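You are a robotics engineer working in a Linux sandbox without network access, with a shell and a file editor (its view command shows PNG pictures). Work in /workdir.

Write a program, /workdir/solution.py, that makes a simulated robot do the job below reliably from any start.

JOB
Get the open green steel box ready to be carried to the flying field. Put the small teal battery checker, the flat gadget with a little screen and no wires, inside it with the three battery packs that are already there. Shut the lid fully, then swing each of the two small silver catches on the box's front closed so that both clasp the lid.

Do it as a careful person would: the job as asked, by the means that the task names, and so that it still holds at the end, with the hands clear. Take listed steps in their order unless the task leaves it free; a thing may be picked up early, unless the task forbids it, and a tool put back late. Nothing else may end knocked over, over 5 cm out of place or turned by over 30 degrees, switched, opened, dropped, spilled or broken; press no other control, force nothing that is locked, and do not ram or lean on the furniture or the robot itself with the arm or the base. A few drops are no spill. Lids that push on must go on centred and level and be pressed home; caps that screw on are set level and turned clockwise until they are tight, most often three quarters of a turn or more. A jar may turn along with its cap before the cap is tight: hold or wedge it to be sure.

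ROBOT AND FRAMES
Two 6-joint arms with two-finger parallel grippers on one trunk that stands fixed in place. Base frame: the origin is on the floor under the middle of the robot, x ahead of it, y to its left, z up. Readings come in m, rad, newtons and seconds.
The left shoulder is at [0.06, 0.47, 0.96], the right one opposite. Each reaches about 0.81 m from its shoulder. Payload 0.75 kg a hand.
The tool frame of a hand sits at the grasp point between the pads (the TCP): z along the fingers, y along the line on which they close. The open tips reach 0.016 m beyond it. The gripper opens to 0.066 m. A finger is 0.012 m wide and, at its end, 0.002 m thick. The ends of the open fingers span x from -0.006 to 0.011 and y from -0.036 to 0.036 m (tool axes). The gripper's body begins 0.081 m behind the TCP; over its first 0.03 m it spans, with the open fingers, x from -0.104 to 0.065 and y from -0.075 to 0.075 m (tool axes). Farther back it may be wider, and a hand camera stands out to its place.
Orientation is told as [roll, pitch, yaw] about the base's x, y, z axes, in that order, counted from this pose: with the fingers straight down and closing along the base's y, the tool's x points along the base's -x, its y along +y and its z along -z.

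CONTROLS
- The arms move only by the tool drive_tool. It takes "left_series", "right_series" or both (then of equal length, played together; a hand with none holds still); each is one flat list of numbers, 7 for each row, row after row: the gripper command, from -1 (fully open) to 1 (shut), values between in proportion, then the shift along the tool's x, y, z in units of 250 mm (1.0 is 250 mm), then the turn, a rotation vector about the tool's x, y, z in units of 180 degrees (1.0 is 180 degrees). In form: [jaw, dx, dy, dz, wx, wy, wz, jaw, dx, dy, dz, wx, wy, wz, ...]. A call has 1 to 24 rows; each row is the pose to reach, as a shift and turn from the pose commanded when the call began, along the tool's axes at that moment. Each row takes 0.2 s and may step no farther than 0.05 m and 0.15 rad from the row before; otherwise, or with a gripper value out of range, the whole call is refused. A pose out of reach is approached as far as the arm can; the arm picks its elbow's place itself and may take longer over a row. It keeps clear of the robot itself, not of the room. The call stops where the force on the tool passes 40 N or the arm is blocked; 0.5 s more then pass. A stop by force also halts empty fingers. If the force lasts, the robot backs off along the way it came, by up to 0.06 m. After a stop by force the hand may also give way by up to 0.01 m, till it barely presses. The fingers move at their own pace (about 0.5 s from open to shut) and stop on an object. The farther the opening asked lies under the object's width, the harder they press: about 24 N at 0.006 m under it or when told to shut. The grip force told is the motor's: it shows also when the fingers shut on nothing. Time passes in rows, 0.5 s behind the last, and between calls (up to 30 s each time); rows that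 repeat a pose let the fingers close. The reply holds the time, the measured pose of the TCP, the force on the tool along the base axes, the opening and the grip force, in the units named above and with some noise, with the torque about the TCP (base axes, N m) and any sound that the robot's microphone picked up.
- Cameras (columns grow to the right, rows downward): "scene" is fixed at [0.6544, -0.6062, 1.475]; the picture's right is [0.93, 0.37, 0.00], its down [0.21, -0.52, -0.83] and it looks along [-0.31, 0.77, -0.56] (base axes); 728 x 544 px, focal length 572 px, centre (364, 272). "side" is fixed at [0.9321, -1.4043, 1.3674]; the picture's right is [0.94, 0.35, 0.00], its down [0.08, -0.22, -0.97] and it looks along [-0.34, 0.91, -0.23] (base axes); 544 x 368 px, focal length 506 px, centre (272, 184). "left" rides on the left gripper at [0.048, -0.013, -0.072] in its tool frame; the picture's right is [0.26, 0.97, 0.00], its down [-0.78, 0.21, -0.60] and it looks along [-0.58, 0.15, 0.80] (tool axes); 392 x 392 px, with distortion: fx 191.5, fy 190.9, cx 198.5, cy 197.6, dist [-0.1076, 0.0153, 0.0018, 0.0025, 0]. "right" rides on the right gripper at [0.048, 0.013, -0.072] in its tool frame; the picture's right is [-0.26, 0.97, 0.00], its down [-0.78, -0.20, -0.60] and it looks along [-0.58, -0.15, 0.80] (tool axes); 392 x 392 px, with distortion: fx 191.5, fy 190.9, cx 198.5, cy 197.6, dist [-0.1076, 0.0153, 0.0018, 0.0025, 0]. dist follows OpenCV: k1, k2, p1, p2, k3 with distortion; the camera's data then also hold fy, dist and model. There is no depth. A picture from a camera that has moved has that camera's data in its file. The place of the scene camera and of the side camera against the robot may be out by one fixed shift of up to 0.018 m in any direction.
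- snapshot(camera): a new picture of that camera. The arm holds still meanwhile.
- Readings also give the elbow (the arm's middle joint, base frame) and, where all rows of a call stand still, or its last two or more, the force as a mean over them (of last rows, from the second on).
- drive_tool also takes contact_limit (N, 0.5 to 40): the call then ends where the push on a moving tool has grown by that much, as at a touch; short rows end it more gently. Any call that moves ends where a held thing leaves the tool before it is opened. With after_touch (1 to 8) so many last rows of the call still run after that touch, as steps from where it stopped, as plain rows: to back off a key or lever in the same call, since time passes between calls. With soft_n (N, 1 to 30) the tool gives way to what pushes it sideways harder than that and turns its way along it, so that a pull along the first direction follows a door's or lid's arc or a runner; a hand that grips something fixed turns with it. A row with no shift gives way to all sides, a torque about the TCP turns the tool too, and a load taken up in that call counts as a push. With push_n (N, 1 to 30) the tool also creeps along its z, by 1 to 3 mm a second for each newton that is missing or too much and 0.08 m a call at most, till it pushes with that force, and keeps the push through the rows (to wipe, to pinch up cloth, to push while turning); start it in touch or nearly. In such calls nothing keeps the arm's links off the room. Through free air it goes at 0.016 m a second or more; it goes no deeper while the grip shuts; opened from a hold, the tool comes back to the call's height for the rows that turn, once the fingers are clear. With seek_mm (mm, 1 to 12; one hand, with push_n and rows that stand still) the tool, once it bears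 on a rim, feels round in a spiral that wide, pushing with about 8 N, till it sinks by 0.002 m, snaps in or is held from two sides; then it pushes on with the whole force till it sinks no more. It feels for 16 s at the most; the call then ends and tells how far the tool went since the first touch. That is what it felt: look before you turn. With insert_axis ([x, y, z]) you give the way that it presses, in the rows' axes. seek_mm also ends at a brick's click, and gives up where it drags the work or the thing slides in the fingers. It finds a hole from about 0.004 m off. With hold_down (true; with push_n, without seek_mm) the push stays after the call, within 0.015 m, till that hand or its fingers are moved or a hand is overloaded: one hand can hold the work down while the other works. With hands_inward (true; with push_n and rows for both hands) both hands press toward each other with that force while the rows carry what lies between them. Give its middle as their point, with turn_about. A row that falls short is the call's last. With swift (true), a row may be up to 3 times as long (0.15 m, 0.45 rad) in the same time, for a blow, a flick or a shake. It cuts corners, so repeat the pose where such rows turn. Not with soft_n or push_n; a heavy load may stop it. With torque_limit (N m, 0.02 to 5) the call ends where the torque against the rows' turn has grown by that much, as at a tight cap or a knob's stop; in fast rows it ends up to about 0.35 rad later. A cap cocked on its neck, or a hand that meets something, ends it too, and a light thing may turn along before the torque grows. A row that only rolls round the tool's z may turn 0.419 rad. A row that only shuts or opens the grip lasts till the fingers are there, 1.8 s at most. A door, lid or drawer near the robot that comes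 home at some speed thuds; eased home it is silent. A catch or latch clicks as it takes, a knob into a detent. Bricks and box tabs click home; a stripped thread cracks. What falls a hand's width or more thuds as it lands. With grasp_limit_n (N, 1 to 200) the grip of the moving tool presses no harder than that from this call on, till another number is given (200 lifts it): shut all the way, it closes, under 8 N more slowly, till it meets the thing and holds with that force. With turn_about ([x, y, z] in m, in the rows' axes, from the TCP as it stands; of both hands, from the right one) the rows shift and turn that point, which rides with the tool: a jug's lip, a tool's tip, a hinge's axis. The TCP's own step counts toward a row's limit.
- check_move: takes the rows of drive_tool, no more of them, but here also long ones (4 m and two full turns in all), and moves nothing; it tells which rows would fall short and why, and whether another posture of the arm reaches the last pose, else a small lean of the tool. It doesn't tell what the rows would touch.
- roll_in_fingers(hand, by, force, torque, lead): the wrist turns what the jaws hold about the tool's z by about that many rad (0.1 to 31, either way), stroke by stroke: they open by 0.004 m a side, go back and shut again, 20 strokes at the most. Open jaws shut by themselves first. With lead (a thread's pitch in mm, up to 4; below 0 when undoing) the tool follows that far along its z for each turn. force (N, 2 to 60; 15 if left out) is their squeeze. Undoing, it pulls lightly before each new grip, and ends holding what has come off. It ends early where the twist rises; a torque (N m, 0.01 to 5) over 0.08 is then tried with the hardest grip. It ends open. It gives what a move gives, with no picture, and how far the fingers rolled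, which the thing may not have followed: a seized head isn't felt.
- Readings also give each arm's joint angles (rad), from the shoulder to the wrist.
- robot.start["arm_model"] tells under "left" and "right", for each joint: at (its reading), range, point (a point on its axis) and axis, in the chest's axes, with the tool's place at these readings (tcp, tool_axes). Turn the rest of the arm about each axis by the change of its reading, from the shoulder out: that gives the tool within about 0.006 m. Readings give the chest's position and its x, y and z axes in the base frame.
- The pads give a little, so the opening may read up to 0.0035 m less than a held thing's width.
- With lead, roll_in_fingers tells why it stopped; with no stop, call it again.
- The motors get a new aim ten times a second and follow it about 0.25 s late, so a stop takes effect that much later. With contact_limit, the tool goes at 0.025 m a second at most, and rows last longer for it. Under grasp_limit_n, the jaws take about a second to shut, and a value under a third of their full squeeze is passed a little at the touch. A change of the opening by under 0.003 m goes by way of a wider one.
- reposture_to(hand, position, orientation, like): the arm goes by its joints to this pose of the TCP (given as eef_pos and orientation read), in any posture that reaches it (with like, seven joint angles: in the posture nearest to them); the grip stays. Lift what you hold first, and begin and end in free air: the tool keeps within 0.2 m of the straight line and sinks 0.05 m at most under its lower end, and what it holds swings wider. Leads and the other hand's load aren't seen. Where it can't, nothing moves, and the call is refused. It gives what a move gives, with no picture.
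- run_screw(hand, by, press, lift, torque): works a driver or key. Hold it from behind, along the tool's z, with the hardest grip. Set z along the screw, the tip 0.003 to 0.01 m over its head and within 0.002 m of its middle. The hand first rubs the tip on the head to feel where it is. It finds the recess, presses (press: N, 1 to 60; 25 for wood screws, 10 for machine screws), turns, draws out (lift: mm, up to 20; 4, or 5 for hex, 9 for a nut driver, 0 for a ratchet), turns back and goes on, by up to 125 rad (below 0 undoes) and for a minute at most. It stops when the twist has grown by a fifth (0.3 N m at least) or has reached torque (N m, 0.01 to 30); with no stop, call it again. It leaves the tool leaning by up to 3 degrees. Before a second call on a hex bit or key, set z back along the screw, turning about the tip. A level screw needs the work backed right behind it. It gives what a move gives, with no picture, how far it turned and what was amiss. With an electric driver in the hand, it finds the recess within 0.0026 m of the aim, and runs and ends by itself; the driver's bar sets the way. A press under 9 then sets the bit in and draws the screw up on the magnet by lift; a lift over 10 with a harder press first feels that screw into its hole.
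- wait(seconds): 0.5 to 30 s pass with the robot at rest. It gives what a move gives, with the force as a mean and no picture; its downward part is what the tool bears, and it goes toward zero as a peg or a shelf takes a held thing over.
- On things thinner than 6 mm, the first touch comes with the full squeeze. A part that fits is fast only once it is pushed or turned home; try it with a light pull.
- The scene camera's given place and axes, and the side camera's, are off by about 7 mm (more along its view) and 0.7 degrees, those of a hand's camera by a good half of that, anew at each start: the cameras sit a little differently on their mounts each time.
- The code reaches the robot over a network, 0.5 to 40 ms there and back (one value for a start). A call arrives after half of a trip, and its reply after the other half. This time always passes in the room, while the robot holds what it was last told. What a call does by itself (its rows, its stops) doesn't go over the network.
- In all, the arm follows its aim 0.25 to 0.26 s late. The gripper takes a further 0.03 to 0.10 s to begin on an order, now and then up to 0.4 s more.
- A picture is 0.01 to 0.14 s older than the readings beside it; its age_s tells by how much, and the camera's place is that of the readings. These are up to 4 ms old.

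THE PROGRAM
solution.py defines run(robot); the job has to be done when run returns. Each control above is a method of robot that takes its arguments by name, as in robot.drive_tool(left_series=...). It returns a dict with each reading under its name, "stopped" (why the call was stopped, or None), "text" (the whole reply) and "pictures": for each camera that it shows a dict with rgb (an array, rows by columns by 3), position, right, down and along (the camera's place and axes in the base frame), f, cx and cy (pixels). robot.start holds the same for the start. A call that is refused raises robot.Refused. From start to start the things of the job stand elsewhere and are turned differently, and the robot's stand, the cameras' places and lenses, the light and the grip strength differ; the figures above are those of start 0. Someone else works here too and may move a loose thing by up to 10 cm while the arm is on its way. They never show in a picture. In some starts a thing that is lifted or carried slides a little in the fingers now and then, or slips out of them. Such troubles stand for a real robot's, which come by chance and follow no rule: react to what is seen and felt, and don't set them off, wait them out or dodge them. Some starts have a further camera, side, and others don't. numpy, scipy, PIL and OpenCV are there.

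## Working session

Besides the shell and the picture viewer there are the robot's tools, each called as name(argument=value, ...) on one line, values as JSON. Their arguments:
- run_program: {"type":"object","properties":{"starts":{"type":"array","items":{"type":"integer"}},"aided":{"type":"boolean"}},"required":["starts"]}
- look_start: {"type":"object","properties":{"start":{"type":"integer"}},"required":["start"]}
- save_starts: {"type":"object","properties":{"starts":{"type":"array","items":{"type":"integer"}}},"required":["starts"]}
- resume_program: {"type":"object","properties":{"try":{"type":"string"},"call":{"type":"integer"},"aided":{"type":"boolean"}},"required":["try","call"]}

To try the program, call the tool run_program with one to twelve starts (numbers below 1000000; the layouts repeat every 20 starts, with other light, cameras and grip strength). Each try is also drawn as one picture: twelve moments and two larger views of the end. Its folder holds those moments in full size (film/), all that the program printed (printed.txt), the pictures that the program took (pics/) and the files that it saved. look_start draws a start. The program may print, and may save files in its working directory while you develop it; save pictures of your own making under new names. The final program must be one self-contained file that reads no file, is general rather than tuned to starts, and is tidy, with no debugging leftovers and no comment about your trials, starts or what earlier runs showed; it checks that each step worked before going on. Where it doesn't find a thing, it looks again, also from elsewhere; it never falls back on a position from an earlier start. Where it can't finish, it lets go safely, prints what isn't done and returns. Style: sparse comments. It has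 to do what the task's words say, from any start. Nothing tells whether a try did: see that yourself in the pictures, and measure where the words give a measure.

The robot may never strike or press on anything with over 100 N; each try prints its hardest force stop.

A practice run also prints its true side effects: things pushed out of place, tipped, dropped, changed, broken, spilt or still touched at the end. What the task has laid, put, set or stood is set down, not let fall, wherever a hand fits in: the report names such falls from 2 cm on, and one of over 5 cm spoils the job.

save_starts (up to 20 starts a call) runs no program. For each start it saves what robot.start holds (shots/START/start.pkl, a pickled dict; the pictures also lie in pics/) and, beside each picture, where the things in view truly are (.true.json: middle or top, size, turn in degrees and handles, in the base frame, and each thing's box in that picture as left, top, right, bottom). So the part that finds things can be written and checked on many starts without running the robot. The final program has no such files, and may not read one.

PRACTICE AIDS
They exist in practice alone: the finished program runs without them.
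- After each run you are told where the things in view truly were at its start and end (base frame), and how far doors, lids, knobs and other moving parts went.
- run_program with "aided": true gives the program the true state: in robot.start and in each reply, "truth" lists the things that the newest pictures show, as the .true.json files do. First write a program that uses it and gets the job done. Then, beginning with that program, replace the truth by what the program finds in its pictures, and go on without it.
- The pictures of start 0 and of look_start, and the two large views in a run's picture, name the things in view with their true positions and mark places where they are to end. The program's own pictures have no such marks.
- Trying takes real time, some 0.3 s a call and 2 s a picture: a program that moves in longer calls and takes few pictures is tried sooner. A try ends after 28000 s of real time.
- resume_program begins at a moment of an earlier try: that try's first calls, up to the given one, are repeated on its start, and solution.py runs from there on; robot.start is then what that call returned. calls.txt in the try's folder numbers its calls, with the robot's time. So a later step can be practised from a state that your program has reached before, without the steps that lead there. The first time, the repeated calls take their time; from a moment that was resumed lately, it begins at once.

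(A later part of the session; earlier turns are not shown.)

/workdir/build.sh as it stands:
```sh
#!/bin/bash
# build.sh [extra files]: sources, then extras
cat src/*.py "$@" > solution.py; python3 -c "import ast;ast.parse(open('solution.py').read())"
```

run_program(starts=[100,101,102,103,104,105,106,107,108,109])

```text
start 100: the program ran to its end; ended at 232 s after 90 calls; force stops 0; side effects: none; picture: runs/019_start100/film.png
truly, at the start (base frame, m): battery checker middle [0.631, -0.071, 0.761], turned 0.0 degrees; battery safety box middle [0.461, 0.102, 0.805], turned -52.0 degrees; safety box lid middle [0.553, 0.175, 0.952], turned to 105.0 degrees (shut 0.0, open 105.0); left box catch middle [0.325, 0.113, 0.823], turned to 60.0 degrees (shut 0.0, open 60.0); right box catch middle [0.441, -0.033, 0.823], turned to 60.0 degrees (shut 0.0, open 60.0); battery pack middle [0.402, 0.148, 0.77], turned -50.0 degrees; battery pack middle [0.431, 0.179, 0.765], turned -52.0 degrees; battery pack middle [0.459, 0.209, 0.765], turned -53.0 degrees; red battery wire middle [0.447, 0.086, 0.761]; black battery wire middle [0.455, 0.092, 0.761]; red battery wire middle [0.469, 0.122, 0.761]; black battery wire middle [0.477, 0.129, 0.761]; red battery wire middle [0.493, 0.156, 0.761]; black battery wire middle [0.501, 0.162, 0.761]
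truly, at the end (base frame, m): battery checker middle [0.524, 0.019, 0.764], turned 39.0 degrees; battery safety box middle [0.46, 0.103, 0.805], turned -52.0 degrees; safety box lid middle [0.457, 0.101, 0.862], turned to -0.0 degrees (shut 0.0, open 105.0); left box catch middle [0.323, 0.116, 0.827], turned to 0.0 degrees (shut 0.0, open 60.0); right box catch middle [0.44, -0.033, 0.827], turned to 0.0 degrees (shut 0.0, open 60.0); yellow propeller middle [0.344, 0.57, 0.784], turned -45.0 degrees; rear right motor middle [0.356, 0.565, 0.772], turned to -0.0 degrees (shut 0.0, open 360.0); front battery strap middle [0.435, 0.621, 0.796], turned to 0.0 degrees (shut -20.0, open 20.0); pink propeller middle [0.472, 0.516, 0.784], turned -45.0 degrees; drone's battery socket middle [0.318, 0.655, 0.791], turned 106.0 degrees; front right motor middle [0.484, 0.527, 0.772], turned to -0.0 degrees (shut 0.0, open 360.0); rear battery strap middle [0.409, 0.65, 0.786], turned to 0.0 degrees (shut -20.0, open 20.0); racing drone middle [0.424, 0.638, 0.782], turned 73.0 degrees; neon aerial holder middle [0.549, 0.433, 0.782], turned 70.0 degrees
truly, parts that move: safety box lid turns from 0 (shut) to 105 (open) degrees: 105 at the start, -0 to 105 on the way, -0 at the end; left box catch turns from 0 (shut) to 60 (open) degrees: 60 at the start, -0 to 60 on the way, 0 at the end; right box catch turns from 0 (shut) to 60 (open) degrees: 60 at the start, -0 to 60 on the way, 0 at the end; rear right motor turns from 0 (shut) to 360 (open) degrees: -0 at the start, -0 to -0 on the way, -0 at the end; front battery strap turns from -20 (shut) to 20 (open) degrees: 0 at the start, 0 to 0 on the way, 0 at the end; front right motor turns from 0 (shut) to 360 (open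) degrees: -0 at the start, -0 to -0 on the way, -0 at the end; rear battery strap turns from -20 (shut) to 20 (open) degrees: 0 at the start, 0 to 0 on the way, 0 at the end; pitch stick turns from -25 (shut) to 25 (open) degrees: 0 at the start, 0 to 0 on the way, 0 at the end
The checker is in the box; lid and catches are shut.

start 101: the program ran to its end; ended at 155 s after 65 calls; force stops 0; side effects: none; picture: runs/019_start101/film.png
truly, at the start (base frame, m): battery checker middle [0.429, -0.525, 0.761], turned -176.0 degrees; battery safety box middle [0.338, -0.291, 0.805], turned -83.0 degrees; safety box lid middle [0.455, -0.276, 0.952], turned to 105.0 degrees (shut 0.0, open 105.0); left box catch middle [0.228, -0.211, 0.823], turned to 60.0 degrees (shut 0.0, open 60.0); right box catch middle [0.251, -0.396, 0.823], turned to 60.0 degrees (shut 0.0, open 60.0); red battery wire middle [0.318, -0.298, 0.761]; battery pack middle [0.312, -0.221, 0.77], turned -82.0 degrees; black battery wire middle [0.328, -0.296, 0.761]; red battery wire middle [0.355, -0.278, 0.761]; orange pack's plug middle [0.329, -0.341, 0.757], turned -172.0 degrees; black battery wire middle [0.365, -0.276, 0.761]; purple pack's plug middle [0.366, -0.321, 0.757], turned -173.0 degrees; battery pack middle [0.352, -0.21, 0.765], turned -83.0 degrees; red battery wire middle [0.393, -0.261, 0.761]; black battery wire middle [0.404, -0.26, 0.761]; green pack's plug middle [0.403, -0.305, 0.757], turned -174.0 degrees
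truly, at the end (base frame, m): battery checker middle [0.363, -0.396, 0.764], turned 9.0 degrees; battery safety box middle [0.346, -0.291, 0.805], turned -81.0 degrees; safety box lid middle [0.344, -0.291, 0.862], turned to -0.0 degrees (shut 0.0, open 105.0); left box catch middle [0.234, -0.213, 0.827], turned to 0.0 degrees (shut 0.0, open 60.0); right box catch middle [0.262, -0.399, 0.827], turned to -0.0 degrees (shut 0.0, open 60.0); pitch stick middle [0.589, -0.434, 0.804], turned to 0.0 degrees (shut -25.0, open 25.0); throttle stick middle [0.571, -0.348, 0.802], turned to -25.0 degrees (shut -25.0, open 25.0); pitch stick gimbal middle [0.589, -0.434, 0.786], turned to -0.0 degrees (shut -22.0, open 22.0); battery pack middle [0.56, -0.515, 0.764], turned -4.0 degrees
truly, parts that move: safety box lid turns from 0 (shut) to 105 (open) degrees: 105 at the start, -0 to 105 on the way, -0 at the end; left box catch turns from 0 (shut) to 60 (open) degrees: 60 at the start, -0 to 60 on the way, 0 at the end; right box catch turns from 0 (shut) to 60 (open) degrees: 60 at the start, -0 to 60 on the way, -0 at the end; pitch stick turns from -25 (shut) to 25 (open) degrees: 0 at the start, 0 to 0 on the way, 0 at the end; pitch stick gimbal turns from -22 (shut) to 22 (open) degrees: -0 at the start, -0 to -0 on the way, -0 at the end; radio power switch turns from -18 (shut) to 18 (open) degrees: -18 at the start, -18 to -18 on the way, -18 at the end; throttle stick turns from -25 (shut) to 25 (open) degrees: -25 at the start, -25 to -25 on the way, -25 at the end; throttle stick gimbal turns from -22 (shut) to 22 (open) degrees: -0 at the start, -0 to -0 on the way, -0 at the end
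The checker is in the box; lid and catches are shut.

start 102: the program ran to its end; ended at 230 s after 91 calls; force stops 0; side effects: none; picture: runs/019_start102/film.png
truly, at the start (base frame, m): battery checker middle [0.663, -0.228, 0.761], turned -66.0 degrees; battery safety box middle [0.471, 0.154, 0.805], turned -36.0 degrees; safety box lid middle [0.54, 0.25, 0.952], turned to 105.0 degrees (shut 0.0, open 105.0); left box catch middle [0.337, 0.128, 0.823], turned to 60.0 degrees (shut 0.0, open 60.0); right box catch middle [0.489, 0.019, 0.823], turned to 60.0 degrees (shut 0.0, open 60.0); battery pack middle [0.402, 0.183, 0.77], turned -35.0 degrees; battery pack middle [0.421, 0.22, 0.765], turned -36.0 degrees; battery pack middle [0.44, 0.256, 0.765], turned -37.0 degrees; red battery wire middle [0.473, 0.176, 0.761]; red battery wire middle [0.462, 0.135, 0.761]; black battery wire middle [0.468, 0.144, 0.761]; black battery wire middle [0.479, 0.184, 0.761]; red battery wire middle [0.487, 0.215, 0.761]; black battery wire middle [0.493, 0.223, 0.761]
truly, at the end (base frame, m): battery checker middle [0.553, 0.095, 0.764], turned 53.0 degrees; battery safety box middle [0.47, 0.155, 0.805], turned -36.0 degrees; safety box lid middle [0.468, 0.153, 0.862], turned to -0.0 degrees (shut 0.0, open 105.0); left box catch middle [0.335, 0.13, 0.827], turned to 0.0 degrees (shut 0.0, open 60.0); right box catch middle [0.488, 0.019, 0.827], turned to -0.0 degrees (shut 0.0, open 60.0); yellow propeller middle [0.415, 0.57, 0.784], turned -45.0 degrees; rear right motor middle [0.427, 0.565, 0.772], turned to -0.0 degrees (shut 0.0, open 360.0); front battery strap middle [0.505, 0.621, 0.796], turned to 0.0 degrees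 (shut -20.0, open 20.0); pink propeller middle [0.543, 0.516, 0.784], turned -45.0 degrees; rear battery strap middle [0.48, 0.65, 0.786], turned to 0.0 degrees (shut -20.0, open 20.0); front right motor middle [0.554, 0.527, 0.772], turned to -0.0 degrees (shut 0.0, open 360.0); carton lid middle [0.296, 0.793, 0.844], turned to -0.0 degrees (shut 0.0, open 150.0); battery pack middle [0.439, 0.257, 0.765], turned -37.0 degrees; racing drone middle [0.494, 0.638, 0.782], turned 73.0 degrees
truly, parts that move: safety box lid turns from 0 (shut) to 105 (open) degrees: 105 at the start, -0 to 105 on the way, -0 at the end; left box catch turns from 0 (shut) to 60 (open) degrees: 60 at the start, -0 to 60 on the way, 0 at the end; right box catch turns from 0 (shut) to 60 (open) degrees: 60 at the start, -0 to 60 on the way, -0 at the end; rear right motor turns from 0 (shut) to 360 (open) degrees: -0 at the start, -0 to -0 on the way, -0 at the end; front battery strap turns from -20 (shut) to 20 (open) degrees: 0 at the start, 0 to 0 on the way, 0 at the end; rear battery strap turns from -20 (shut) to 20 (open) degrees: 0 at the start, 0 to 0 on the way, 0 at the end; front right motor turns from 0 (shut) to 360 (open) degrees: -0 at the start, -0 to -0 on the way, -0 at the end; carton lid turns from 0 (shut) to 150 (open) degrees: -0 at the start, -0 to -0 on the way, -0 at the end
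The checker is in the box; lid and catches are shut.

start 103: the program ran to its end; ended at 229 s after 89 calls; force stops 0; side effects: none; picture: runs/019_start103/film.png
truly, at the start (base frame, m): battery checker middle [0.669, -0.15, 0.761], turned -71.0 degrees; battery safety box middle [0.411, 0.141, 0.805], turned -40.0 degrees; safety box lid middle [0.487, 0.231, 0.952], turned to 105.0 degrees (shut 0.0, open 105.0); left box catch middle [0.275, 0.125, 0.823], turned to 60.0 degrees (shut 0.0, open 60.0); right box catch middle [0.417, 0.005, 0.823], turned to 60.0 degrees (shut 0.0, open 60.0); battery pack middle [0.344, 0.175, 0.77], turned -39.0 degrees; battery pack middle [0.366, 0.21, 0.765], turned -40.0 degrees; battery pack middle [0.388, 0.245, 0.765], turned -41.0 degrees; red battery wire middle [0.414, 0.162, 0.761]; black battery wire middle [0.421, 0.17, 0.761]; red battery wire middle [0.4, 0.122, 0.761]; black battery wire middle [0.407, 0.13, 0.761]; red battery wire middle [0.432, 0.2, 0.761]; black battery wire middle [0.439, 0.208, 0.761]; purple pack's plug middle [0.452, 0.138, 0.757], turned -130.0 degrees; green pack's plug middle [0.468, 0.175, 0.757], turned -131.0 degrees
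truly, at the end (base frame, m): battery checker middle [0.487, 0.076, 0.764], turned 49.0 degrees; battery safety box middle [0.409, 0.142, 0.805], turned -41.0 degrees; safety box lid middle [0.407, 0.14, 0.862], turned to -0.0 degrees (shut 0.0, open 105.0); left box catch middle [0.273, 0.129, 0.827], turned to 0.0 degrees (shut 0.0, open 60.0); right box catch middle [0.415, 0.005, 0.827], turned to 0.0 degrees (shut 0.0, open 60.0); yellow propeller middle [0.38, 0.535, 0.784], turned -45.0 degrees; rear right motor middle [0.391, 0.53, 0.772], turned to -0.0 degrees (shut 0.0, open 360.0); front battery strap middle [0.47, 0.585, 0.796], turned to 0.0 degrees (shut -20.0, open 20.0); rear battery strap middle [0.444, 0.615, 0.786], turned to 0.0 degrees (shut -20.0, open 20.0); pink propeller middle [0.508, 0.48, 0.784], turned -45.0 degrees; front right motor middle [0.519, 0.492, 0.772], turned to -0.0 degrees (shut 0.0, open 360.0); carton lid middle [0.261, 0.758, 0.844], turned to -0.0 degrees (shut 0.0, open 150.0); racing drone middle [0.459, 0.602, 0.782], turned 73.0 degrees; purple propeller middle [0.453, 0.694, 0.784], turned -45.0 degrees
truly, parts that move: safety box lid turns from 0 (shut) to 105 (open) degrees: 105 at the start, -0 to 105 on the way, -0 at the end; left box catch turns from 0 (shut) to 60 (open) degrees: 60 at the start, -0 to 60 on the way, 0 at the end; right box catch turns from 0 (shut) to 60 (open) degrees: 60 at the start, -0 to 60 on the way, 0 at the end; rear right motor turns from 0 (shut) to 360 (open) degrees: -0 at the start, -0 to -0 on the way, -0 at the end; front battery strap turns from -20 (shut) to 20 (open) degrees: 0 at the start, 0 to 0 on the way, 0 at the end; rear battery strap turns from -20 (shut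) to 20 (open) degrees: 0 at the start, 0 to 0 on the way, 0 at the end; carton lid turns from 0 (shut) to 150 (open) degrees: -0 at the start, -0 to -0 on the way, -0 at the end; pitch stick turns from -25 (shut) to 25 (open) degrees: 0 at the start, 0 to 0 on the way, 0 at the end
The checker is in the box; lid and catches are shut.

start 104: the program ran to its end; ended at 359 s after 154 calls; force stops 4, the hardest at 40 N; side effects: none; picture: runs/019_start104/film.png
truly, at the start (base frame, m): battery checker middle [0.677, -0.236, 0.761], turned -144.0 degrees; battery safety box middle [0.427, 0.11, 0.805], turned -39.0 degrees; safety box lid middle [0.502, 0.202, 0.952], turned to 105.0 degrees (shut 0.0, open 105.0); left box catch middle [0.292, 0.092, 0.823], turned to 60.0 degrees (shut 0.0, open 60.0); right box catch middle [0.437, -0.026, 0.823], turned to 60.0 degrees (shut 0.0, open 60.0); battery pack middle [0.36, 0.143, 0.77], turned -38.0 degrees; battery pack middle [0.381, 0.179, 0.765], turned -39.0 degrees; battery pack middle [0.402, 0.214, 0.765], turned -40.0 degrees; red battery wire middle [0.43, 0.132, 0.761]; black battery wire middle [0.437, 0.14, 0.761]; red battery wire middle [0.447, 0.17, 0.761]; red battery wire middle [0.417, 0.092, 0.761]; black battery wire middle [0.423, 0.1, 0.761]; black battery wire middle [0.453, 0.178, 0.761]; purple pack's plug middle [0.468, 0.108, 0.757], turned -129.0 degrees; green pack's plug middle [0.484, 0.145, 0.757], turned -130.0 degrees
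truly, at the end (base frame, m): battery checker middle [0.509, 0.043, 0.764], turned -129.0 degrees; battery safety box middle [0.426, 0.111, 0.805], turned -39.0 degrees; safety box lid middle [0.425, 0.109, 0.862], turned to -0.0 degrees (shut 0.0, open 105.0); left box catch middle [0.29, 0.094, 0.827], turned to 0.0 degrees (shut 0.0, open 60.0); right box catch middle [0.436, -0.026, 0.827], turned to 1.7 degrees (shut 0.0, open 60.0); yellow propeller middle [0.415, 0.57, 0.784], turned -45.0 degrees; rear right motor middle [0.427, 0.565, 0.772], turned to -0.0 degrees (shut 0.0, open 360.0); front battery strap middle [0.505, 0.621, 0.796], turned to 0.0 degrees (shut -20.0, open 20.0); pink propeller middle [0.543, 0.516, 0.784], turned -45.0 degrees; rear battery strap middle [0.48, 0.65, 0.786], turned to 0.0 degrees (shut -20.0, open 20.0); front right motor middle [0.554, 0.527, 0.772], turned to -0.0 degrees (shut 0.0, open 360.0); carton lid middle [0.296, 0.793, 0.844], turned to -0.0 degrees (shut 0.0, open 150.0); racing drone middle [0.494, 0.638, 0.782], turned 73.0 degrees
truly, parts that move: safety box lid turns from 0 (shut) to 105 (open) degrees: 105 at the start, -0 to 105 on the way, -0 at the end; left box catch turns from 0 (shut) to 60 (open) degrees: 60 at the start, -0 to 60 on the way, 0 at the end; right box catch turns from 0 (shut) to 60 (open) degrees: 60 at the start, 1.7 to 60 on the way, 1.7 at the end; rear right motor turns from 0 (shut) to 360 (open) degrees: -0 at the start, -0 to -0 on the way, -0 at the end; front battery strap turns from -20 (shut) to 20 (open) degrees: 0 at the start, 0 to 0 on the way, 0 at the end; rear battery strap turns from -20 (shut) to 20 (open) degrees: 0 at the start, 0 to 0 on the way, 0 at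 the end; front right motor turns from 0 (shut) to 360 (open) degrees: -0 at the start, -0 to -0 on the way, -0 at the end; carton lid turns from 0 (shut) to 150 (open) degrees: -0 at the start, -0 to -0 on the way, -0 at the end
Trouble: the right arm was stopped on its way.
Trouble: the right arm was stopped on its way.
Trouble: the checker has left the fingers.
Trouble: the right arm was stopped on its way.
Trouble: the right arm was stopped on its way.
The checker is in the box; lid and catches are shut.

start 105: the program ran to its end; ended at 283 s after 149 calls; force stops 1, the hardest at 40 N; side effects: checker on the floor; picture: runs/019_start105/film.png
truly, at the start (base frame, m): battery checker middle [0.632, -0.257, 0.761], turned 85.0 degrees; battery safety box middle [0.402, 0.144, 0.805], turned -37.0 degrees; safety box lid middle [0.473, 0.238, 0.952], turned to 105.0 degrees (shut 0.0, open 105.0); left box catch middle [0.268, 0.119, 0.823], turned to 60.0 degrees (shut 0.0, open 60.0); right box catch middle [0.418, 0.008, 0.823], turned to 60.0 degrees (shut 0.0, open 60.0); battery pack middle [0.334, 0.173, 0.77], turned -36.0 degrees; battery pack middle [0.353, 0.21, 0.765], turned -37.0 degrees; battery pack middle [0.373, 0.246, 0.765], turned -38.0 degrees; red battery wire middle [0.405, 0.165, 0.761]; red battery wire middle [0.393, 0.125, 0.761]; black battery wire middle [0.411, 0.174, 0.761]; black battery wire middle [0.399, 0.133, 0.761]; red battery wire middle [0.419, 0.204, 0.761]; black battery wire middle [0.426, 0.212, 0.761]; purple pack's plug middle [0.443, 0.143, 0.757], turned -127.0 degrees; orange pack's plug middle [0.432, 0.103, 0.757], turned -126.0 degrees
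truly, at the end (base frame, m): battery checker middle [0.203, 0.283, 0.022], turned 3.0 degrees; battery safety box middle [0.375, 0.153, 0.805], turned -44.0 degrees; safety box lid middle [0.457, 0.238, 0.952], turned to 105.0 degrees (shut 0.0, open 105.0); left box catch middle [0.239, 0.145, 0.823], turned to 60.0 degrees (shut 0.0, open 60.0); right box catch middle [0.374, 0.016, 0.823], turned to 60.0 degrees (shut 0.0, open 60.0); front battery strap middle [0.47, 0.585, 0.796], turned to 0.0 degrees (shut -20.0, open 20.0); carton lid middle [0.261, 0.758, 0.844], turned to -0.0 degrees (shut 0.0, open 150.0); racing drone middle [0.459, 0.602, 0.782], turned 73.0 degrees; battery pack middle [0.359, 0.258, 0.765], turned -45.0 degrees; purple propeller middle [0.453, 0.694, 0.784], turned -45.0 degrees
truly, parts that move: safety box lid turns from 0 (shut) to 105 (open) degrees: 105 at the start, 105 to 105 on the way, 105 at the end; left box catch turns from 0 (shut) to 60 (open) degrees: 60 at the start, 60 to 60 on the way, 60 at the end; right box catch turns from 0 (shut) to 60 (open) degrees: 60 at the start, 60 to 60 on the way, 60 at the end; rear right motor turns from 0 (shut) to 360 (open) degrees: -0 at the start, -0 to -0 on the way, -0 at the end; front battery strap turns from -20 (shut) to 20 (open) degrees: 0 at the start, 0 to 0 on the way, 0 at the end; rear battery strap turns from -20 (shut) to 20 (open) degrees: 0 at the start, 0 to 0 on the way, 0 at the end; carton lid turns from 0 (shut) to 150 (open) degrees: -0 at the start, -0 to -0 on the way, -0 at the end; pitch stick turns from -25 (shut) to 25 (open) degrees: 0 at the start, 0 to 0 on the way, 0 at the end
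Trouble: the taking hand missed the checker.
Trouble: the taking hand missed the checker.
Trouble: something is in the checker's way.
Trouble: the taking hand missed the checker.
Trouble: the taking hand missed the checker.
Trouble: the taking hand missed the checker.
Trouble: the taking hand does not see the checker.
Trouble: the taking hand does not see the checker.
Trouble: the taking hand does not see the checker.
Trouble: the taking hand does not see the checker.
Trouble: the taking hand does not see the checker.
Trouble: the taking hand missed the checker.
Trouble: the checker has left the fingers.
Not done: putting the checker into the box; shutting the lid; closing the left catch; closing the right catch.

start 106: the program ran to its end; ended at 239 s after 92 calls; force stops 0; side effects: none; picture: runs/019_start106/film.png
truly, at the start (base frame, m): battery checker middle [0.656, -0.16, 0.761], turned -42.0 degrees; battery safety box middle [0.502, 0.043, 0.805], turned -45.0 degrees; safety box lid middle [0.585, 0.126, 0.952], turned to 105.0 degrees (shut 0.0, open 105.0); left box catch middle [0.366, 0.038, 0.823], turned to 60.0 degrees (shut 0.0, open 60.0); right box catch middle [0.498, -0.094, 0.823], turned to 60.0 degrees (shut 0.0, open 60.0); battery pack middle [0.438, 0.082, 0.77], turned -44.0 degrees; battery pack middle [0.463, 0.115, 0.765], turned -45.0 degrees; battery pack middle [0.488, 0.149, 0.765], turned -46.0 degrees
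truly, at the end (base frame, m): battery checker middle [0.578, -0.031, 0.764], turned 45.0 degrees; battery safety box middle [0.501, 0.044, 0.805], turned -46.0 degrees; safety box lid middle [0.499, 0.042, 0.862], turned to -0.0 degrees (shut 0.0, open 105.0); left box catch middle [0.363, 0.042, 0.827], turned to 0.0 degrees (shut 0.0, open 60.0); right box catch middle [0.496, -0.093, 0.827], turned to 0.0 degrees (shut 0.0, open 60.0); yellow propeller middle [0.415, 0.5, 0.784], turned -45.0 degrees; rear right motor middle [0.426, 0.495, 0.772], turned to -0.0 degrees (shut 0.0, open 360.0); carton lid middle [0.296, 0.722, 0.844], turned to -0.0 degrees (shut 0.0, open 150.0); front battery strap middle [0.505, 0.55, 0.796], turned to 0.0 degrees (shut -20.0, open 20.0); rear battery strap middle [0.479, 0.58, 0.786], turned to 0.0 degrees (shut -20.0, open 20.0); pink propeller middle [0.543, 0.445, 0.784], turned -45.0 degrees; racing drone middle [0.494, 0.567, 0.782], turned 73.0 degrees; purple propeller middle [0.488, 0.659, 0.784], turned -45.0 degrees; front right motor middle [0.554, 0.456, 0.772], turned to -0.0 degrees (shut 0.0, open 360.0); rear left motor middle [0.476, 0.666, 0.772], turned to -0.0 degrees (shut 0.0, open 360.0); parts carton middle [0.293, 0.723, 0.796], turned 83.0 degrees
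truly, parts that move: safety box lid turns from 0 (shut) to 105 (open) degrees: 105 at the start, -0 to 105 on the way, -0 at the end; left box catch turns from 0 (shut) to 60 (open) degrees: 60 at the start, -0 to 60 on the way, 0 at the end; right box catch turns from 0 (shut) to 60 (open) degrees: 60 at the start, -0 to 60 on the way, 0 at the end; rear right motor turns from 0 (shut) to 360 (open) degrees: -0 at the start, -0 to -0 on the way, -0 at the end; carton lid turns from 0 (shut) to 150 (open) degrees: -0 at the start, -0 to -0 on the way, -0 at the end; front battery strap turns from -20 (shut) to 20 (open) degrees: 0 at the start, 0 to 0 on the way, 0 at the end; rear battery strap turns from -20 (shut) to 20 (open) degrees: 0 at the start, 0 to 0 on the way, 0 at the end; front right motor turns from 0 (shut) to 360 (open) degrees: -0 at the start, -0 to -0 on the way, -0 at the end
The checker is in the box; lid and catches are shut.

start 107: the program ran to its end; ended at 238 s after 96 calls; force stops 0; side effects: none; picture: runs/019_start107/film.png
truly, at the start (base frame, m): battery checker middle [0.723, -0.213, 0.761], turned 176.0 degrees; battery safety box middle [0.502, 0.113, 0.805], turned -45.0 degrees; safety box lid middle [0.585, 0.197, 0.952], turned to 105.0 degrees (shut 0.0, open 105.0); left box catch middle [0.366, 0.109, 0.823], turned to 60.0 degrees (shut 0.0, open 60.0); right box catch middle [0.498, -0.023, 0.823], turned to 60.0 degrees (shut 0.0, open 60.0); battery pack middle [0.438, 0.153, 0.77], turned -44.0 degrees; battery pack middle [0.463, 0.186, 0.765], turned -45.0 degrees; battery pack middle [0.488, 0.219, 0.765], turned -46.0 degrees; red battery wire middle [0.49, 0.096, 0.761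]
truly, at the end (base frame, m): battery checker middle [0.574, 0.038, 0.764], turned -137.0 degrees; battery safety box middle [0.502, 0.113, 0.805], turned -45.0 degrees; safety box lid middle [0.5, 0.111, 0.862], turned to -0.0 degrees (shut 0.0, open 105.0); left box catch middle [0.365, 0.11, 0.827], turned to 0.0 degrees (shut 0.0, open 60.0); right box catch middle [0.498, -0.024, 0.827], turned to 0.0 degrees (shut 0.0, open 60.0); yellow propeller middle [0.415, 0.57, 0.784], turned -45.0 degrees; rear right motor middle [0.427, 0.565, 0.772], turned to -0.0 degrees (shut 0.0, open 360.0); drone's battery socket middle [0.389, 0.655, 0.791], turned 106.0 degrees; front battery strap middle [0.505, 0.621, 0.796], turned to 0.0 degrees (shut -20.0, open 20.0); pink propeller middle [0.543, 0.516, 0.784], turned -45.0 degrees; rear battery strap middle [0.48, 0.65, 0.786], turned to 0.0 degrees (shut -20.0, open 20.0); front right motor middle [0.554, 0.527, 0.772], turned to -0.0 degrees (shut 0.0, open 360.0); carton lid middle [0.296, 0.793, 0.844], turned to -0.0 degrees (shut 0.0, open 150.0)
truly, parts that move: safety box lid turns from 0 (shut) to 105 (open) degrees: 105 at the start, -0 to 105 on the way, -0 at the end; left box catch turns from 0 (shut) to 60 (open) degrees: 60 at the start, -0 to 60 on the way, 0 at the end; right box catch turns from 0 (shut) to 60 (open) degrees: 60 at the start, -0 to 60 on the way, 0 at the end; rear right motor turns from 0 (shut) to 360 (open) degrees: -0 at the start, -0 to -0 on the way, -0 at the end; front battery strap turns from -20 (shut) to 20 (open) degrees: 0 at the start, 0 to 0 on the way, 0 at the end; rear battery strap turns from -20 (shut) to 20 (open) degrees: 0 at the start, 0 to 0 on the way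, 0 at the end; carton lid turns from 0 (shut) to 150 (open) degrees: -0 at the start, -0 to -0 on the way, -0 at the end; pitch stick turns from -25 (shut) to 25 (open) degrees: 0 at the start, 0 to 0 on the way, 0 at the end
The checker is in the box; lid and catches are shut.

start 108: the program ran to its end; ended at 181 s after 69 calls; force stops 0; side effects: none; picture: runs/019_start108/film.png
truly, at the start (base frame, m): battery checker middle [0.523, -0.286, 0.761], turned -78.0 degrees; battery safety box middle [0.421, 0.033, 0.805], turned -95.0 degrees; safety box lid middle [0.539, 0.022, 0.952], turned to 105.0 degrees (shut 0.0, open 105.0); left box catch middle [0.33, 0.134, 0.823], turned to 60.0 degrees (shut 0.0, open 60.0); right box catch middle [0.314, -0.051, 0.823], turned to 60.0 degrees (shut 0.0, open 60.0); battery pack middle [0.411, 0.107, 0.77], turned -94.0 degrees; red battery wire middle [0.4, 0.031, 0.761]; black battery wire middle [0.41, 0.03, 0.761]; orange pack's plug middle [0.402, -0.014, 0.757], turned 176.0 degrees; battery pack middle [0.452, 0.109, 0.765], turned -95.0 degrees; red battery wire middle [0.441, 0.042, 0.761]; black battery wire middle [0.451, 0.041, 0.761]; purple pack's plug middle [0.442, -0.002, 0.757], turned 175.0 degrees
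truly, at the end (base frame, m): battery checker middle [0.412, -0.071, 0.764], turned 175.0 degrees; battery safety box middle [0.421, 0.033, 0.805], turned -95.0 degrees; safety box lid middle [0.418, 0.034, 0.862], turned to -0.0 degrees (shut 0.0, open 105.0); left box catch middle [0.331, 0.137, 0.827], turned to 0.0 degrees (shut 0.0, open 60.0); right box catch middle [0.313, -0.051, 0.827], turned to -0.0 degrees (shut 0.0, open 60.0)
truly, parts that move: safety box lid turns from 0 (shut) to 105 (open) degrees: 105 at the start, -0 to 105 on the way, -0 at the end; left box catch turns from 0 (shut) to 60 (open) degrees: 60 at the start, -0 to 60 on the way, 0 at the end; right box catch turns from 0 (shut) to 60 (open) degrees: 60 at the start, -0 to 60 on the way, -0 at the end; pitch stick turns from -25 (shut) to 25 (open) degrees: 0 at the start, 0 to 0 on the way, 0 at the end; pitch stick gimbal turns from -22 (shut) to 22 (open) degrees: -0 at the start, -0 to -0 on the way, -0 at the end; throttle stick turns from -25 (shut) to 25 (open) degrees: -25 at the start, -25 to -25 on the way, -25 at the end; throttle stick gimbal turns from -22 (shut) to 22 (open) degrees: -0 at the start, -0 to -0 on the way, -0 at the end
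The checker is in the box; lid and catches are shut.

start 109: the program ran to its end; ended at 219 s after 86 calls; force stops 0; side effects: none; picture: runs/019_start109/film.png
truly, at the start (base frame, m): battery checker middle [0.654, -0.161, 0.761], turned -123.0 degrees; battery safety box middle [0.424, 0.163, 0.805], turned -47.0 degrees; safety box lid middle [0.51, 0.244, 0.952], turned to 105.0 degrees (shut 0.0, open 105.0); left box catch middle [0.287, 0.163, 0.823], turned to 60.0 degrees (shut 0.0, open 60.0); right box catch middle [0.415, 0.027, 0.823], turned to 60.0 degrees (shut 0.0, open 60.0); battery pack middle [0.361, 0.205, 0.77], turned -46.0 degrees; battery pack middle [0.387, 0.237, 0.765], turned -47.0 degrees; battery pack middle [0.413, 0.27, 0.765], turned -48.0 degrees; red battery wire middle [0.411, 0.146, 0.761]; black battery wire middle [0.418, 0.154, 0.761]; red battery wire middle [0.43, 0.184, 0.761]; black battery wire middle [0.437, 0.191, 0.761]; red battery wire middle [0.451, 0.22, 0.761]; black battery wire middle [0.459, 0.227, 0.761]; orange pack's plug middle [0.446, 0.118, 0.757], turned -136.0 degrees; purple pack's plug middle [0.464, 0.156, 0.757], turned -137.0 degrees
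truly, at the end (base frame, m): battery checker middle [0.492, 0.09, 0.764], turned 44.0 degrees; battery safety box middle [0.422, 0.165, 0.805], turned -47.0 degrees; safety box lid middle [0.42, 0.163, 0.862], turned to -0.0 degrees (shut 0.0, open 105.0); left box catch middle [0.285, 0.167, 0.827], turned to 0.0 degrees (shut 0.0, open 60.0); right box catch middle [0.413, 0.028, 0.827], turned to 0.0 degrees (shut 0.0, open 60.0); yellow propeller middle [0.415, 0.57, 0.784], turned -45.0 degrees; rear right motor middle [0.427, 0.565, 0.772], turned to -0.0 degrees (shut 0.0, open 360.0); front battery strap middle [0.505, 0.621, 0.796], turned to 0.0 degrees (shut -20.0, open 20.0); pink propeller middle [0.543, 0.516, 0.784], turned -45.0 degrees; rear battery strap middle [0.48, 0.65, 0.786], turned to 0.0 degrees (shut -20.0, open 20.0); front right motor middle [0.554, 0.527, 0.772], turned to -0.0 degrees (shut 0.0, open 360.0); carton lid middle [0.296, 0.793, 0.844], turned to -0.0 degrees (shut 0.0, open 150.0)
truly, parts that move: safety box lid turns from 0 (shut) to 105 (open) degrees: 105 at the start, -0 to 105 on the way, -0 at the end; left box catch turns from 0 (shut) to 60 (open) degrees: 60 at the start, -0 to 60 on the way, 0 at the end; right box catch turns from 0 (shut) to 60 (open) degrees: 60 at the start, -0 to 60 on the way, 0 at the end; rear right motor turns from 0 (shut) to 360 (open) degrees: -0 at the start, -0 to -0 on the way, -0 at the end; rear battery strap turns from -20 (shut) to 20 (open) degrees: 0 at the start, 0 to 0 on the way, 0 at the end; carton lid turns from 0 (shut) to 150 (open) degrees: -0 at the start, -0 to -0 on the way, -0 at the end; radio power switch turns from -18 (shut) to 18 (open) degrees: -18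 at the start, -18 to -18 on the way, -18 at the end; pitch stick turns from -25 (shut) to 25 (open) degrees: 0 at the start, 0 to 0 on the way, 0 at the end
The checker is in the box; lid and catches are shut.
```

```bash
cd /workdir; ./build.sh dev/hook.py
```

```text
(no output)
```

run_program(starts=[104,105], aided=true)

```text
start 104: the program ran to its end; ended at 223 s after 89 calls; force stops 0; side effects: none; picture: runs/020_start104/film.png
truly, at the start (base frame, m): battery checker middle [0.677, -0.236, 0.761], turned -144.0 degrees; battery safety box middle [0.427, 0.11, 0.805], turned -39.0 degrees; safety box lid middle [0.502, 0.202, 0.952], turned to 105.0 degrees (shut 0.0, open 105.0); left box catch middle [0.292, 0.092, 0.823], turned to 60.0 degrees (shut 0.0, open 60.0); right box catch middle [0.437, -0.026, 0.823], turned to 60.0 degrees (shut 0.0, open 60.0); battery pack middle [0.36, 0.143, 0.77], turned -38.0 degrees; battery pack middle [0.381, 0.179, 0.765], turned -39.0 degrees; battery pack middle [0.402, 0.214, 0.765], turned -40.0 degrees; red battery wire middle [0.43, 0.132, 0.761]; black battery wire middle [0.437, 0.14, 0.761]; red battery wire middle [0.447, 0.17, 0.761]; red battery wire middle [0.417, 0.092, 0.761]; black battery wire middle [0.423, 0.1, 0.761]; black battery wire middle [0.453, 0.178, 0.761]; purple pack's plug middle [0.468, 0.108, 0.757], turned -129.0 degrees; green pack's plug middle [0.484, 0.145, 0.757], turned -130.0 degrees
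truly, at the end (base frame, m): battery checker middle [0.51, 0.046, 0.764], turned 51.0 degrees; battery safety box middle [0.426, 0.111, 0.805], turned -40.0 degrees; safety box lid middle [0.424, 0.109, 0.862], turned to -0.0 degrees (shut 0.0, open 105.0); left box catch middle [0.29, 0.095, 0.827], turned to 0.0 degrees (shut 0.0, open 60.0); right box catch middle [0.435, -0.026, 0.827], turned to 0.0 degrees (shut 0.0, open 60.0); yellow propeller middle [0.415, 0.57, 0.784], turned -45.0 degrees; rear right motor middle [0.427, 0.565, 0.772], turned to -0.0 degrees (shut 0.0, open 360.0); front battery strap middle [0.505, 0.621, 0.796], turned to 0.0 degrees (shut -20.0, open 20.0); pink propeller middle [0.543, 0.516, 0.784], turned -45.0 degrees; rear battery strap middle [0.48, 0.65, 0.786], turned to 0.0 degrees (shut -20.0, open 20.0); front right motor middle [0.554, 0.527, 0.772], turned to -0.0 degrees (shut 0.0, open 360.0); carton lid middle [0.296, 0.793, 0.844], turned to -0.0 degrees (shut 0.0, open 150.0)
truly, parts that move: safety box lid turns from 0 (shut) to 105 (open) degrees: 105 at the start, -0 to 105 on the way, -0 at the end; left box catch turns from 0 (shut) to 60 (open) degrees: 60 at the start, -0 to 60 on the way, 0 at the end; right box catch turns from 0 (shut) to 60 (open) degrees: 60 at the start, -0 to 60 on the way, 0 at the end; rear right motor turns from 0 (shut) to 360 (open) degrees: -0 at the start, -0 to -0 on the way, -0 at the end; front battery strap turns from -20 (shut) to 20 (open) degrees: 0 at the start, 0 to 0 on the way, 0 at the end; rear battery strap turns from -20 (shut) to 20 (open) degrees: 0 at the start, 0 to 0 on the way, 0 at the end; front right motor turns from 0 (shut) to 360 (open) degrees: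 -0 at the start, -0 to -0 on the way, -0 at the end; carton lid turns from 0 (shut) to 150 (open) degrees: -0 at the start, -0 to -0 on the way, -0 at the end
The checker is in the box; lid and catches are shut.

start 105: the program ran to its end; ended at 209 s after 86 calls; force stops 0; side effects: none; picture: runs/020_start105/film.png
truly, at the start (base frame, m): battery checker middle [0.632, -0.257, 0.761], turned 85.0 degrees; battery safety box middle [0.402, 0.144, 0.805], turned -37.0 degrees; safety box lid middle [0.473, 0.238, 0.952], turned to 105.0 degrees (shut 0.0, open 105.0); left box catch middle [0.268, 0.119, 0.823], turned to 60.0 degrees (shut 0.0, open 60.0); right box catch middle [0.418, 0.008, 0.823], turned to 60.0 degrees (shut 0.0, open 60.0); battery pack middle [0.334, 0.173, 0.77], turned -36.0 degrees; battery pack middle [0.353, 0.21, 0.765], turned -37.0 degrees; battery pack middle [0.373, 0.246, 0.765], turned -38.0 degrees; red battery wire middle [0.405, 0.165, 0.761]; red battery wire middle [0.393, 0.125, 0.761]; black battery wire middle [0.411, 0.174, 0.761]; black battery wire middle [0.399, 0.133, 0.761]; red battery wire middle [0.419, 0.204, 0.761]; black battery wire middle [0.426, 0.212, 0.761]; purple pack's plug middle [0.443, 0.143, 0.757], turned -127.0 degrees; orange pack's plug middle [0.432, 0.103, 0.757], turned -126.0 degrees
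truly, at the end (base frame, m): battery checker middle [0.486, 0.081, 0.764], turned -126.0 degrees; battery safety box middle [0.402, 0.144, 0.805], turned -37.0 degrees; safety box lid middle [0.401, 0.141, 0.862], turned to -0.0 degrees (shut 0.0, open 105.0); left box catch middle [0.267, 0.12, 0.827], turned to 0.0 degrees (shut 0.0, open 60.0); right box catch middle [0.419, 0.007, 0.827], turned to 0.0 degrees (shut 0.0, open 60.0); yellow propeller middle [0.38, 0.535, 0.784], turned -45.0 degrees; rear right motor middle [0.391, 0.53, 0.772], turned to -0.0 degrees (shut 0.0, open 360.0); front battery strap middle [0.47, 0.585, 0.796], turned to 0.0 degrees (shut -20.0, open 20.0); rear battery strap middle [0.444, 0.615, 0.786], turned to 0.0 degrees (shut -20.0, open 20.0); pink propeller middle [0.508, 0.48, 0.784], turned -45.0 degrees; front right motor middle [0.519, 0.492, 0.772], turned to -0.0 degrees (shut 0.0, open 360.0); carton lid middle [0.261, 0.758, 0.844], turned to -0.0 degrees (shut 0.0, open 150.0); racing drone middle [0.459, 0.602, 0.782], turned 73.0 degrees; purple propeller middle [0.453, 0.694, 0.784], turned -45.0 degrees
truly, parts that move: safety box lid turns from 0 (shut) to 105 (open) degrees: 105 at the start, -0 to 105 on the way, -0 at the end; left box catch turns from 0 (shut) to 60 (open) degrees: 60 at the start, -0 to 60 on the way, 0 at the end; right box catch turns from 0 (shut) to 60 (open) degrees: 60 at the start, -0 to 60 on the way, 0 at the end; rear right motor turns from 0 (shut) to 360 (open) degrees: -0 at the start, -0 to -0 on the way, -0 at the end; front battery strap turns from -20 (shut) to 20 (open) degrees: 0 at the start, 0 to 0 on the way, 0 at the end; rear battery strap turns from -20 (shut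) to 20 (open) degrees: 0 at the start, 0 to 0 on the way, 0 at the end; carton lid turns from 0 (shut) to 150 (open) degrees: -0 at the start, -0 to -0 on the way, -0 at the end; pitch stick turns from -25 (shut) to 25 (open) degrees: 0 at the start, 0 to 0 on the way, 0 at the end
The checker is in the box; lid and catches are shut.
```

View /workdir/runs/019_start105/film.png

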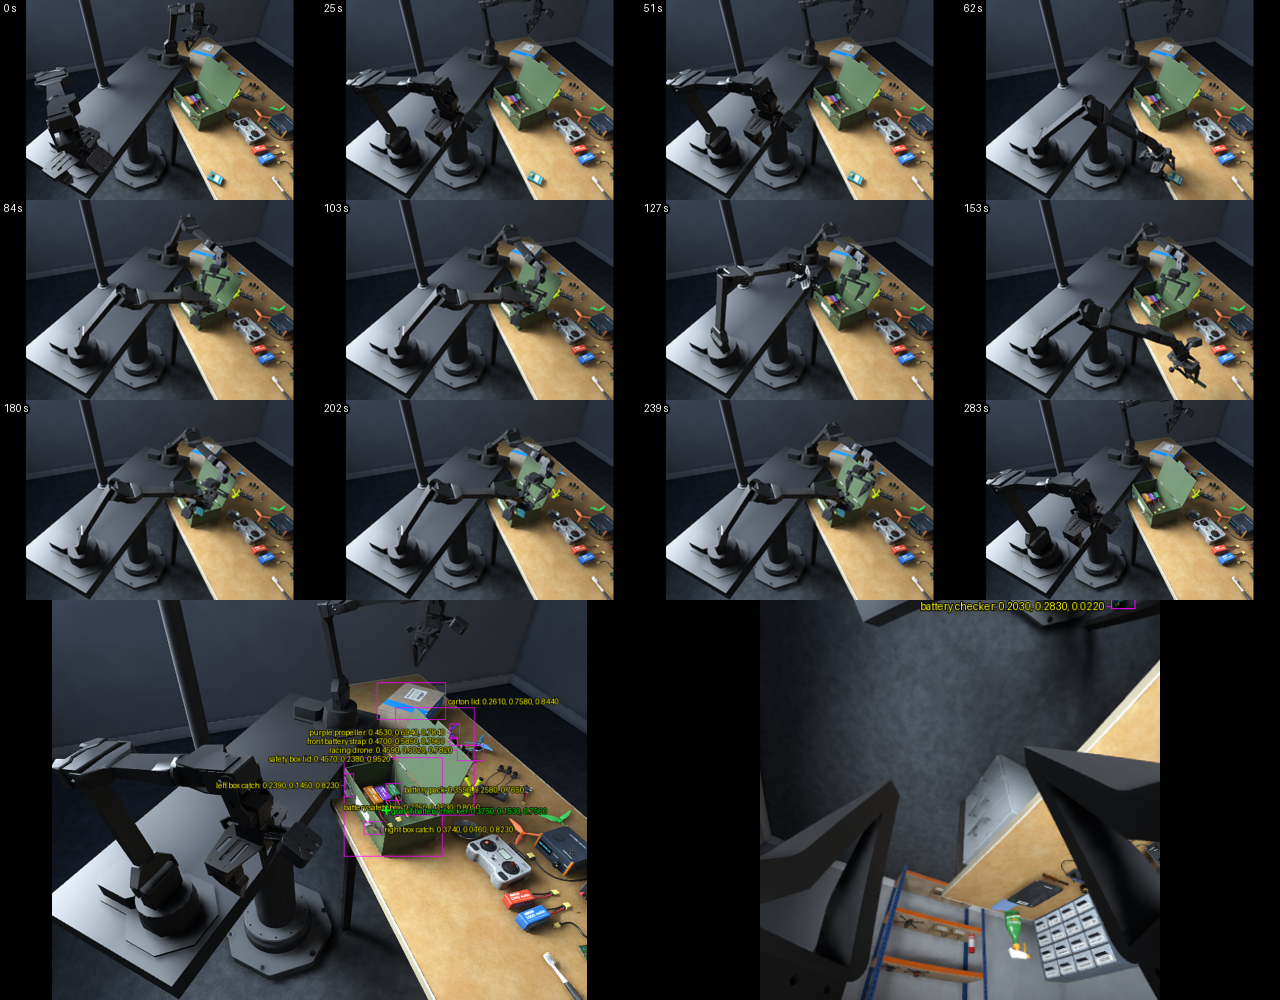

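```bash
cd /workdir; ls runs/019_start105 ; ls runs/019_start105/pics | grep png | tr '\n' ' '; head -c 600 runs/019_start105/calls.txt; echo; ls runs/019_start105/pics | grep -v png | head -5; cat runs/019_start105/pics/004_*.json | head -c 900
```

```text
calls.txt
film
film.png
pics
printed.txt
solution.py
000_left.png 000_right.png 000_scene.png 000_side.png 004_right.png 006_right.png 009_right.png 011_right.png 015_left.png 019_left.png 023_left.png 029_right.png 031_right.png 036_right.png 042_right.png 045_left.png 047_left.png 054_right.png 057_left.png 059_left.png 070_right.png 074_right.png 088_right.png 090_left.png 092_left.png 099_right.png 101_left.png 103_left.png 110_right.png 112_left.png 114_left.png 121_right.png 123_left.png 126_left.png 129_right.png 131_left.png 133_left.png 137_right.png 139_left.png 141_left.png 144_right.png 146_left.png 149_left.png 152_right.png 154_left.png 156_left.png 159_right.png 162_left.png 164_left.png 171_right.png 1 5.0 s drive_tool
2 10.4 s drive_tool
3 10.4 s snapshot
4 13.7 s drive_tool
5 13.7 s snapshot
6 17.0 s drive_tool
7 17.1 s snapshot
8 20.3 s drive_tool
9 20.3 s snapshot
10 25.0 s drive_tool
11 29.0 s drive_tool
12 29.0 s snapshot
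13 35.2 s drive_tool
14 38.4 s drive_tool
15 38.4 s snapshot
16 44.9 s drive_tool
17 46.0 s drive_tool
18 46.0 s snapshot
19 51.0 s drive_tool
20 56.5 s drive_tool
21 59.4 s drive_tool
22 59.4 s snapshot
23 61.1 s drive_tool
24 61.1 s snapshot
25 62.3 s drive_tool
26 63.8 s drive_tool
27 65.5 s drive_tool
28 65.5 s snapshot
29 72.3 s drive_tool
30 77.6 s drive_tool

000_left.json
000_right.json
000_scene.json
000_side.json
004_right.json
{"position": [0.3571, -0.0328, 1.0527], "right": [0.2505, 0.8666, 0.4316], "down": [0.891, -0.3808, 0.2475], "along": [0.3788, 0.3225, -0.8674], "f": 191.5, "cx": 198.5, "cy": 197.6, "fy": 190.9, "dist": [-0.1076, 0.0153, 0.0018, 0.0025, 0], "model": "radial", "age_s": 0.036}
```

```bash
cd /workdir; cat > dev/sheet.py <<'E'
"""sheet RUN names...: contact sheet of a try's pictures"""
import sys,glob,cv2,numpy as np
d=glob.glob(f'/workdir/runs/{sys.argv[1]}*')[0];ims=[]
for n in sys.argv[2:]:
    f=glob.glob(f'{d}/pics/{int(n):03d}_*.png')[0];im=cv2.resize(cv2.imread(f),(392,392));cv2.putText(im,f.split('/')[-1],(4,16),0,.55,(0,255,255),1);ims.append(im)
while len(ims)%4: ims.append(ims[0]*0)
cv2.imwrite('/workdir/v/s.png',np.vstack([np.hstack(ims[i:i+4]) for i in range(0,len(ims),4)]))
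E
python3 -m dev.sheet 019_start105 29 31 36 42 45 47 54 57 59 70 74 88
```

```text
(no output)
```

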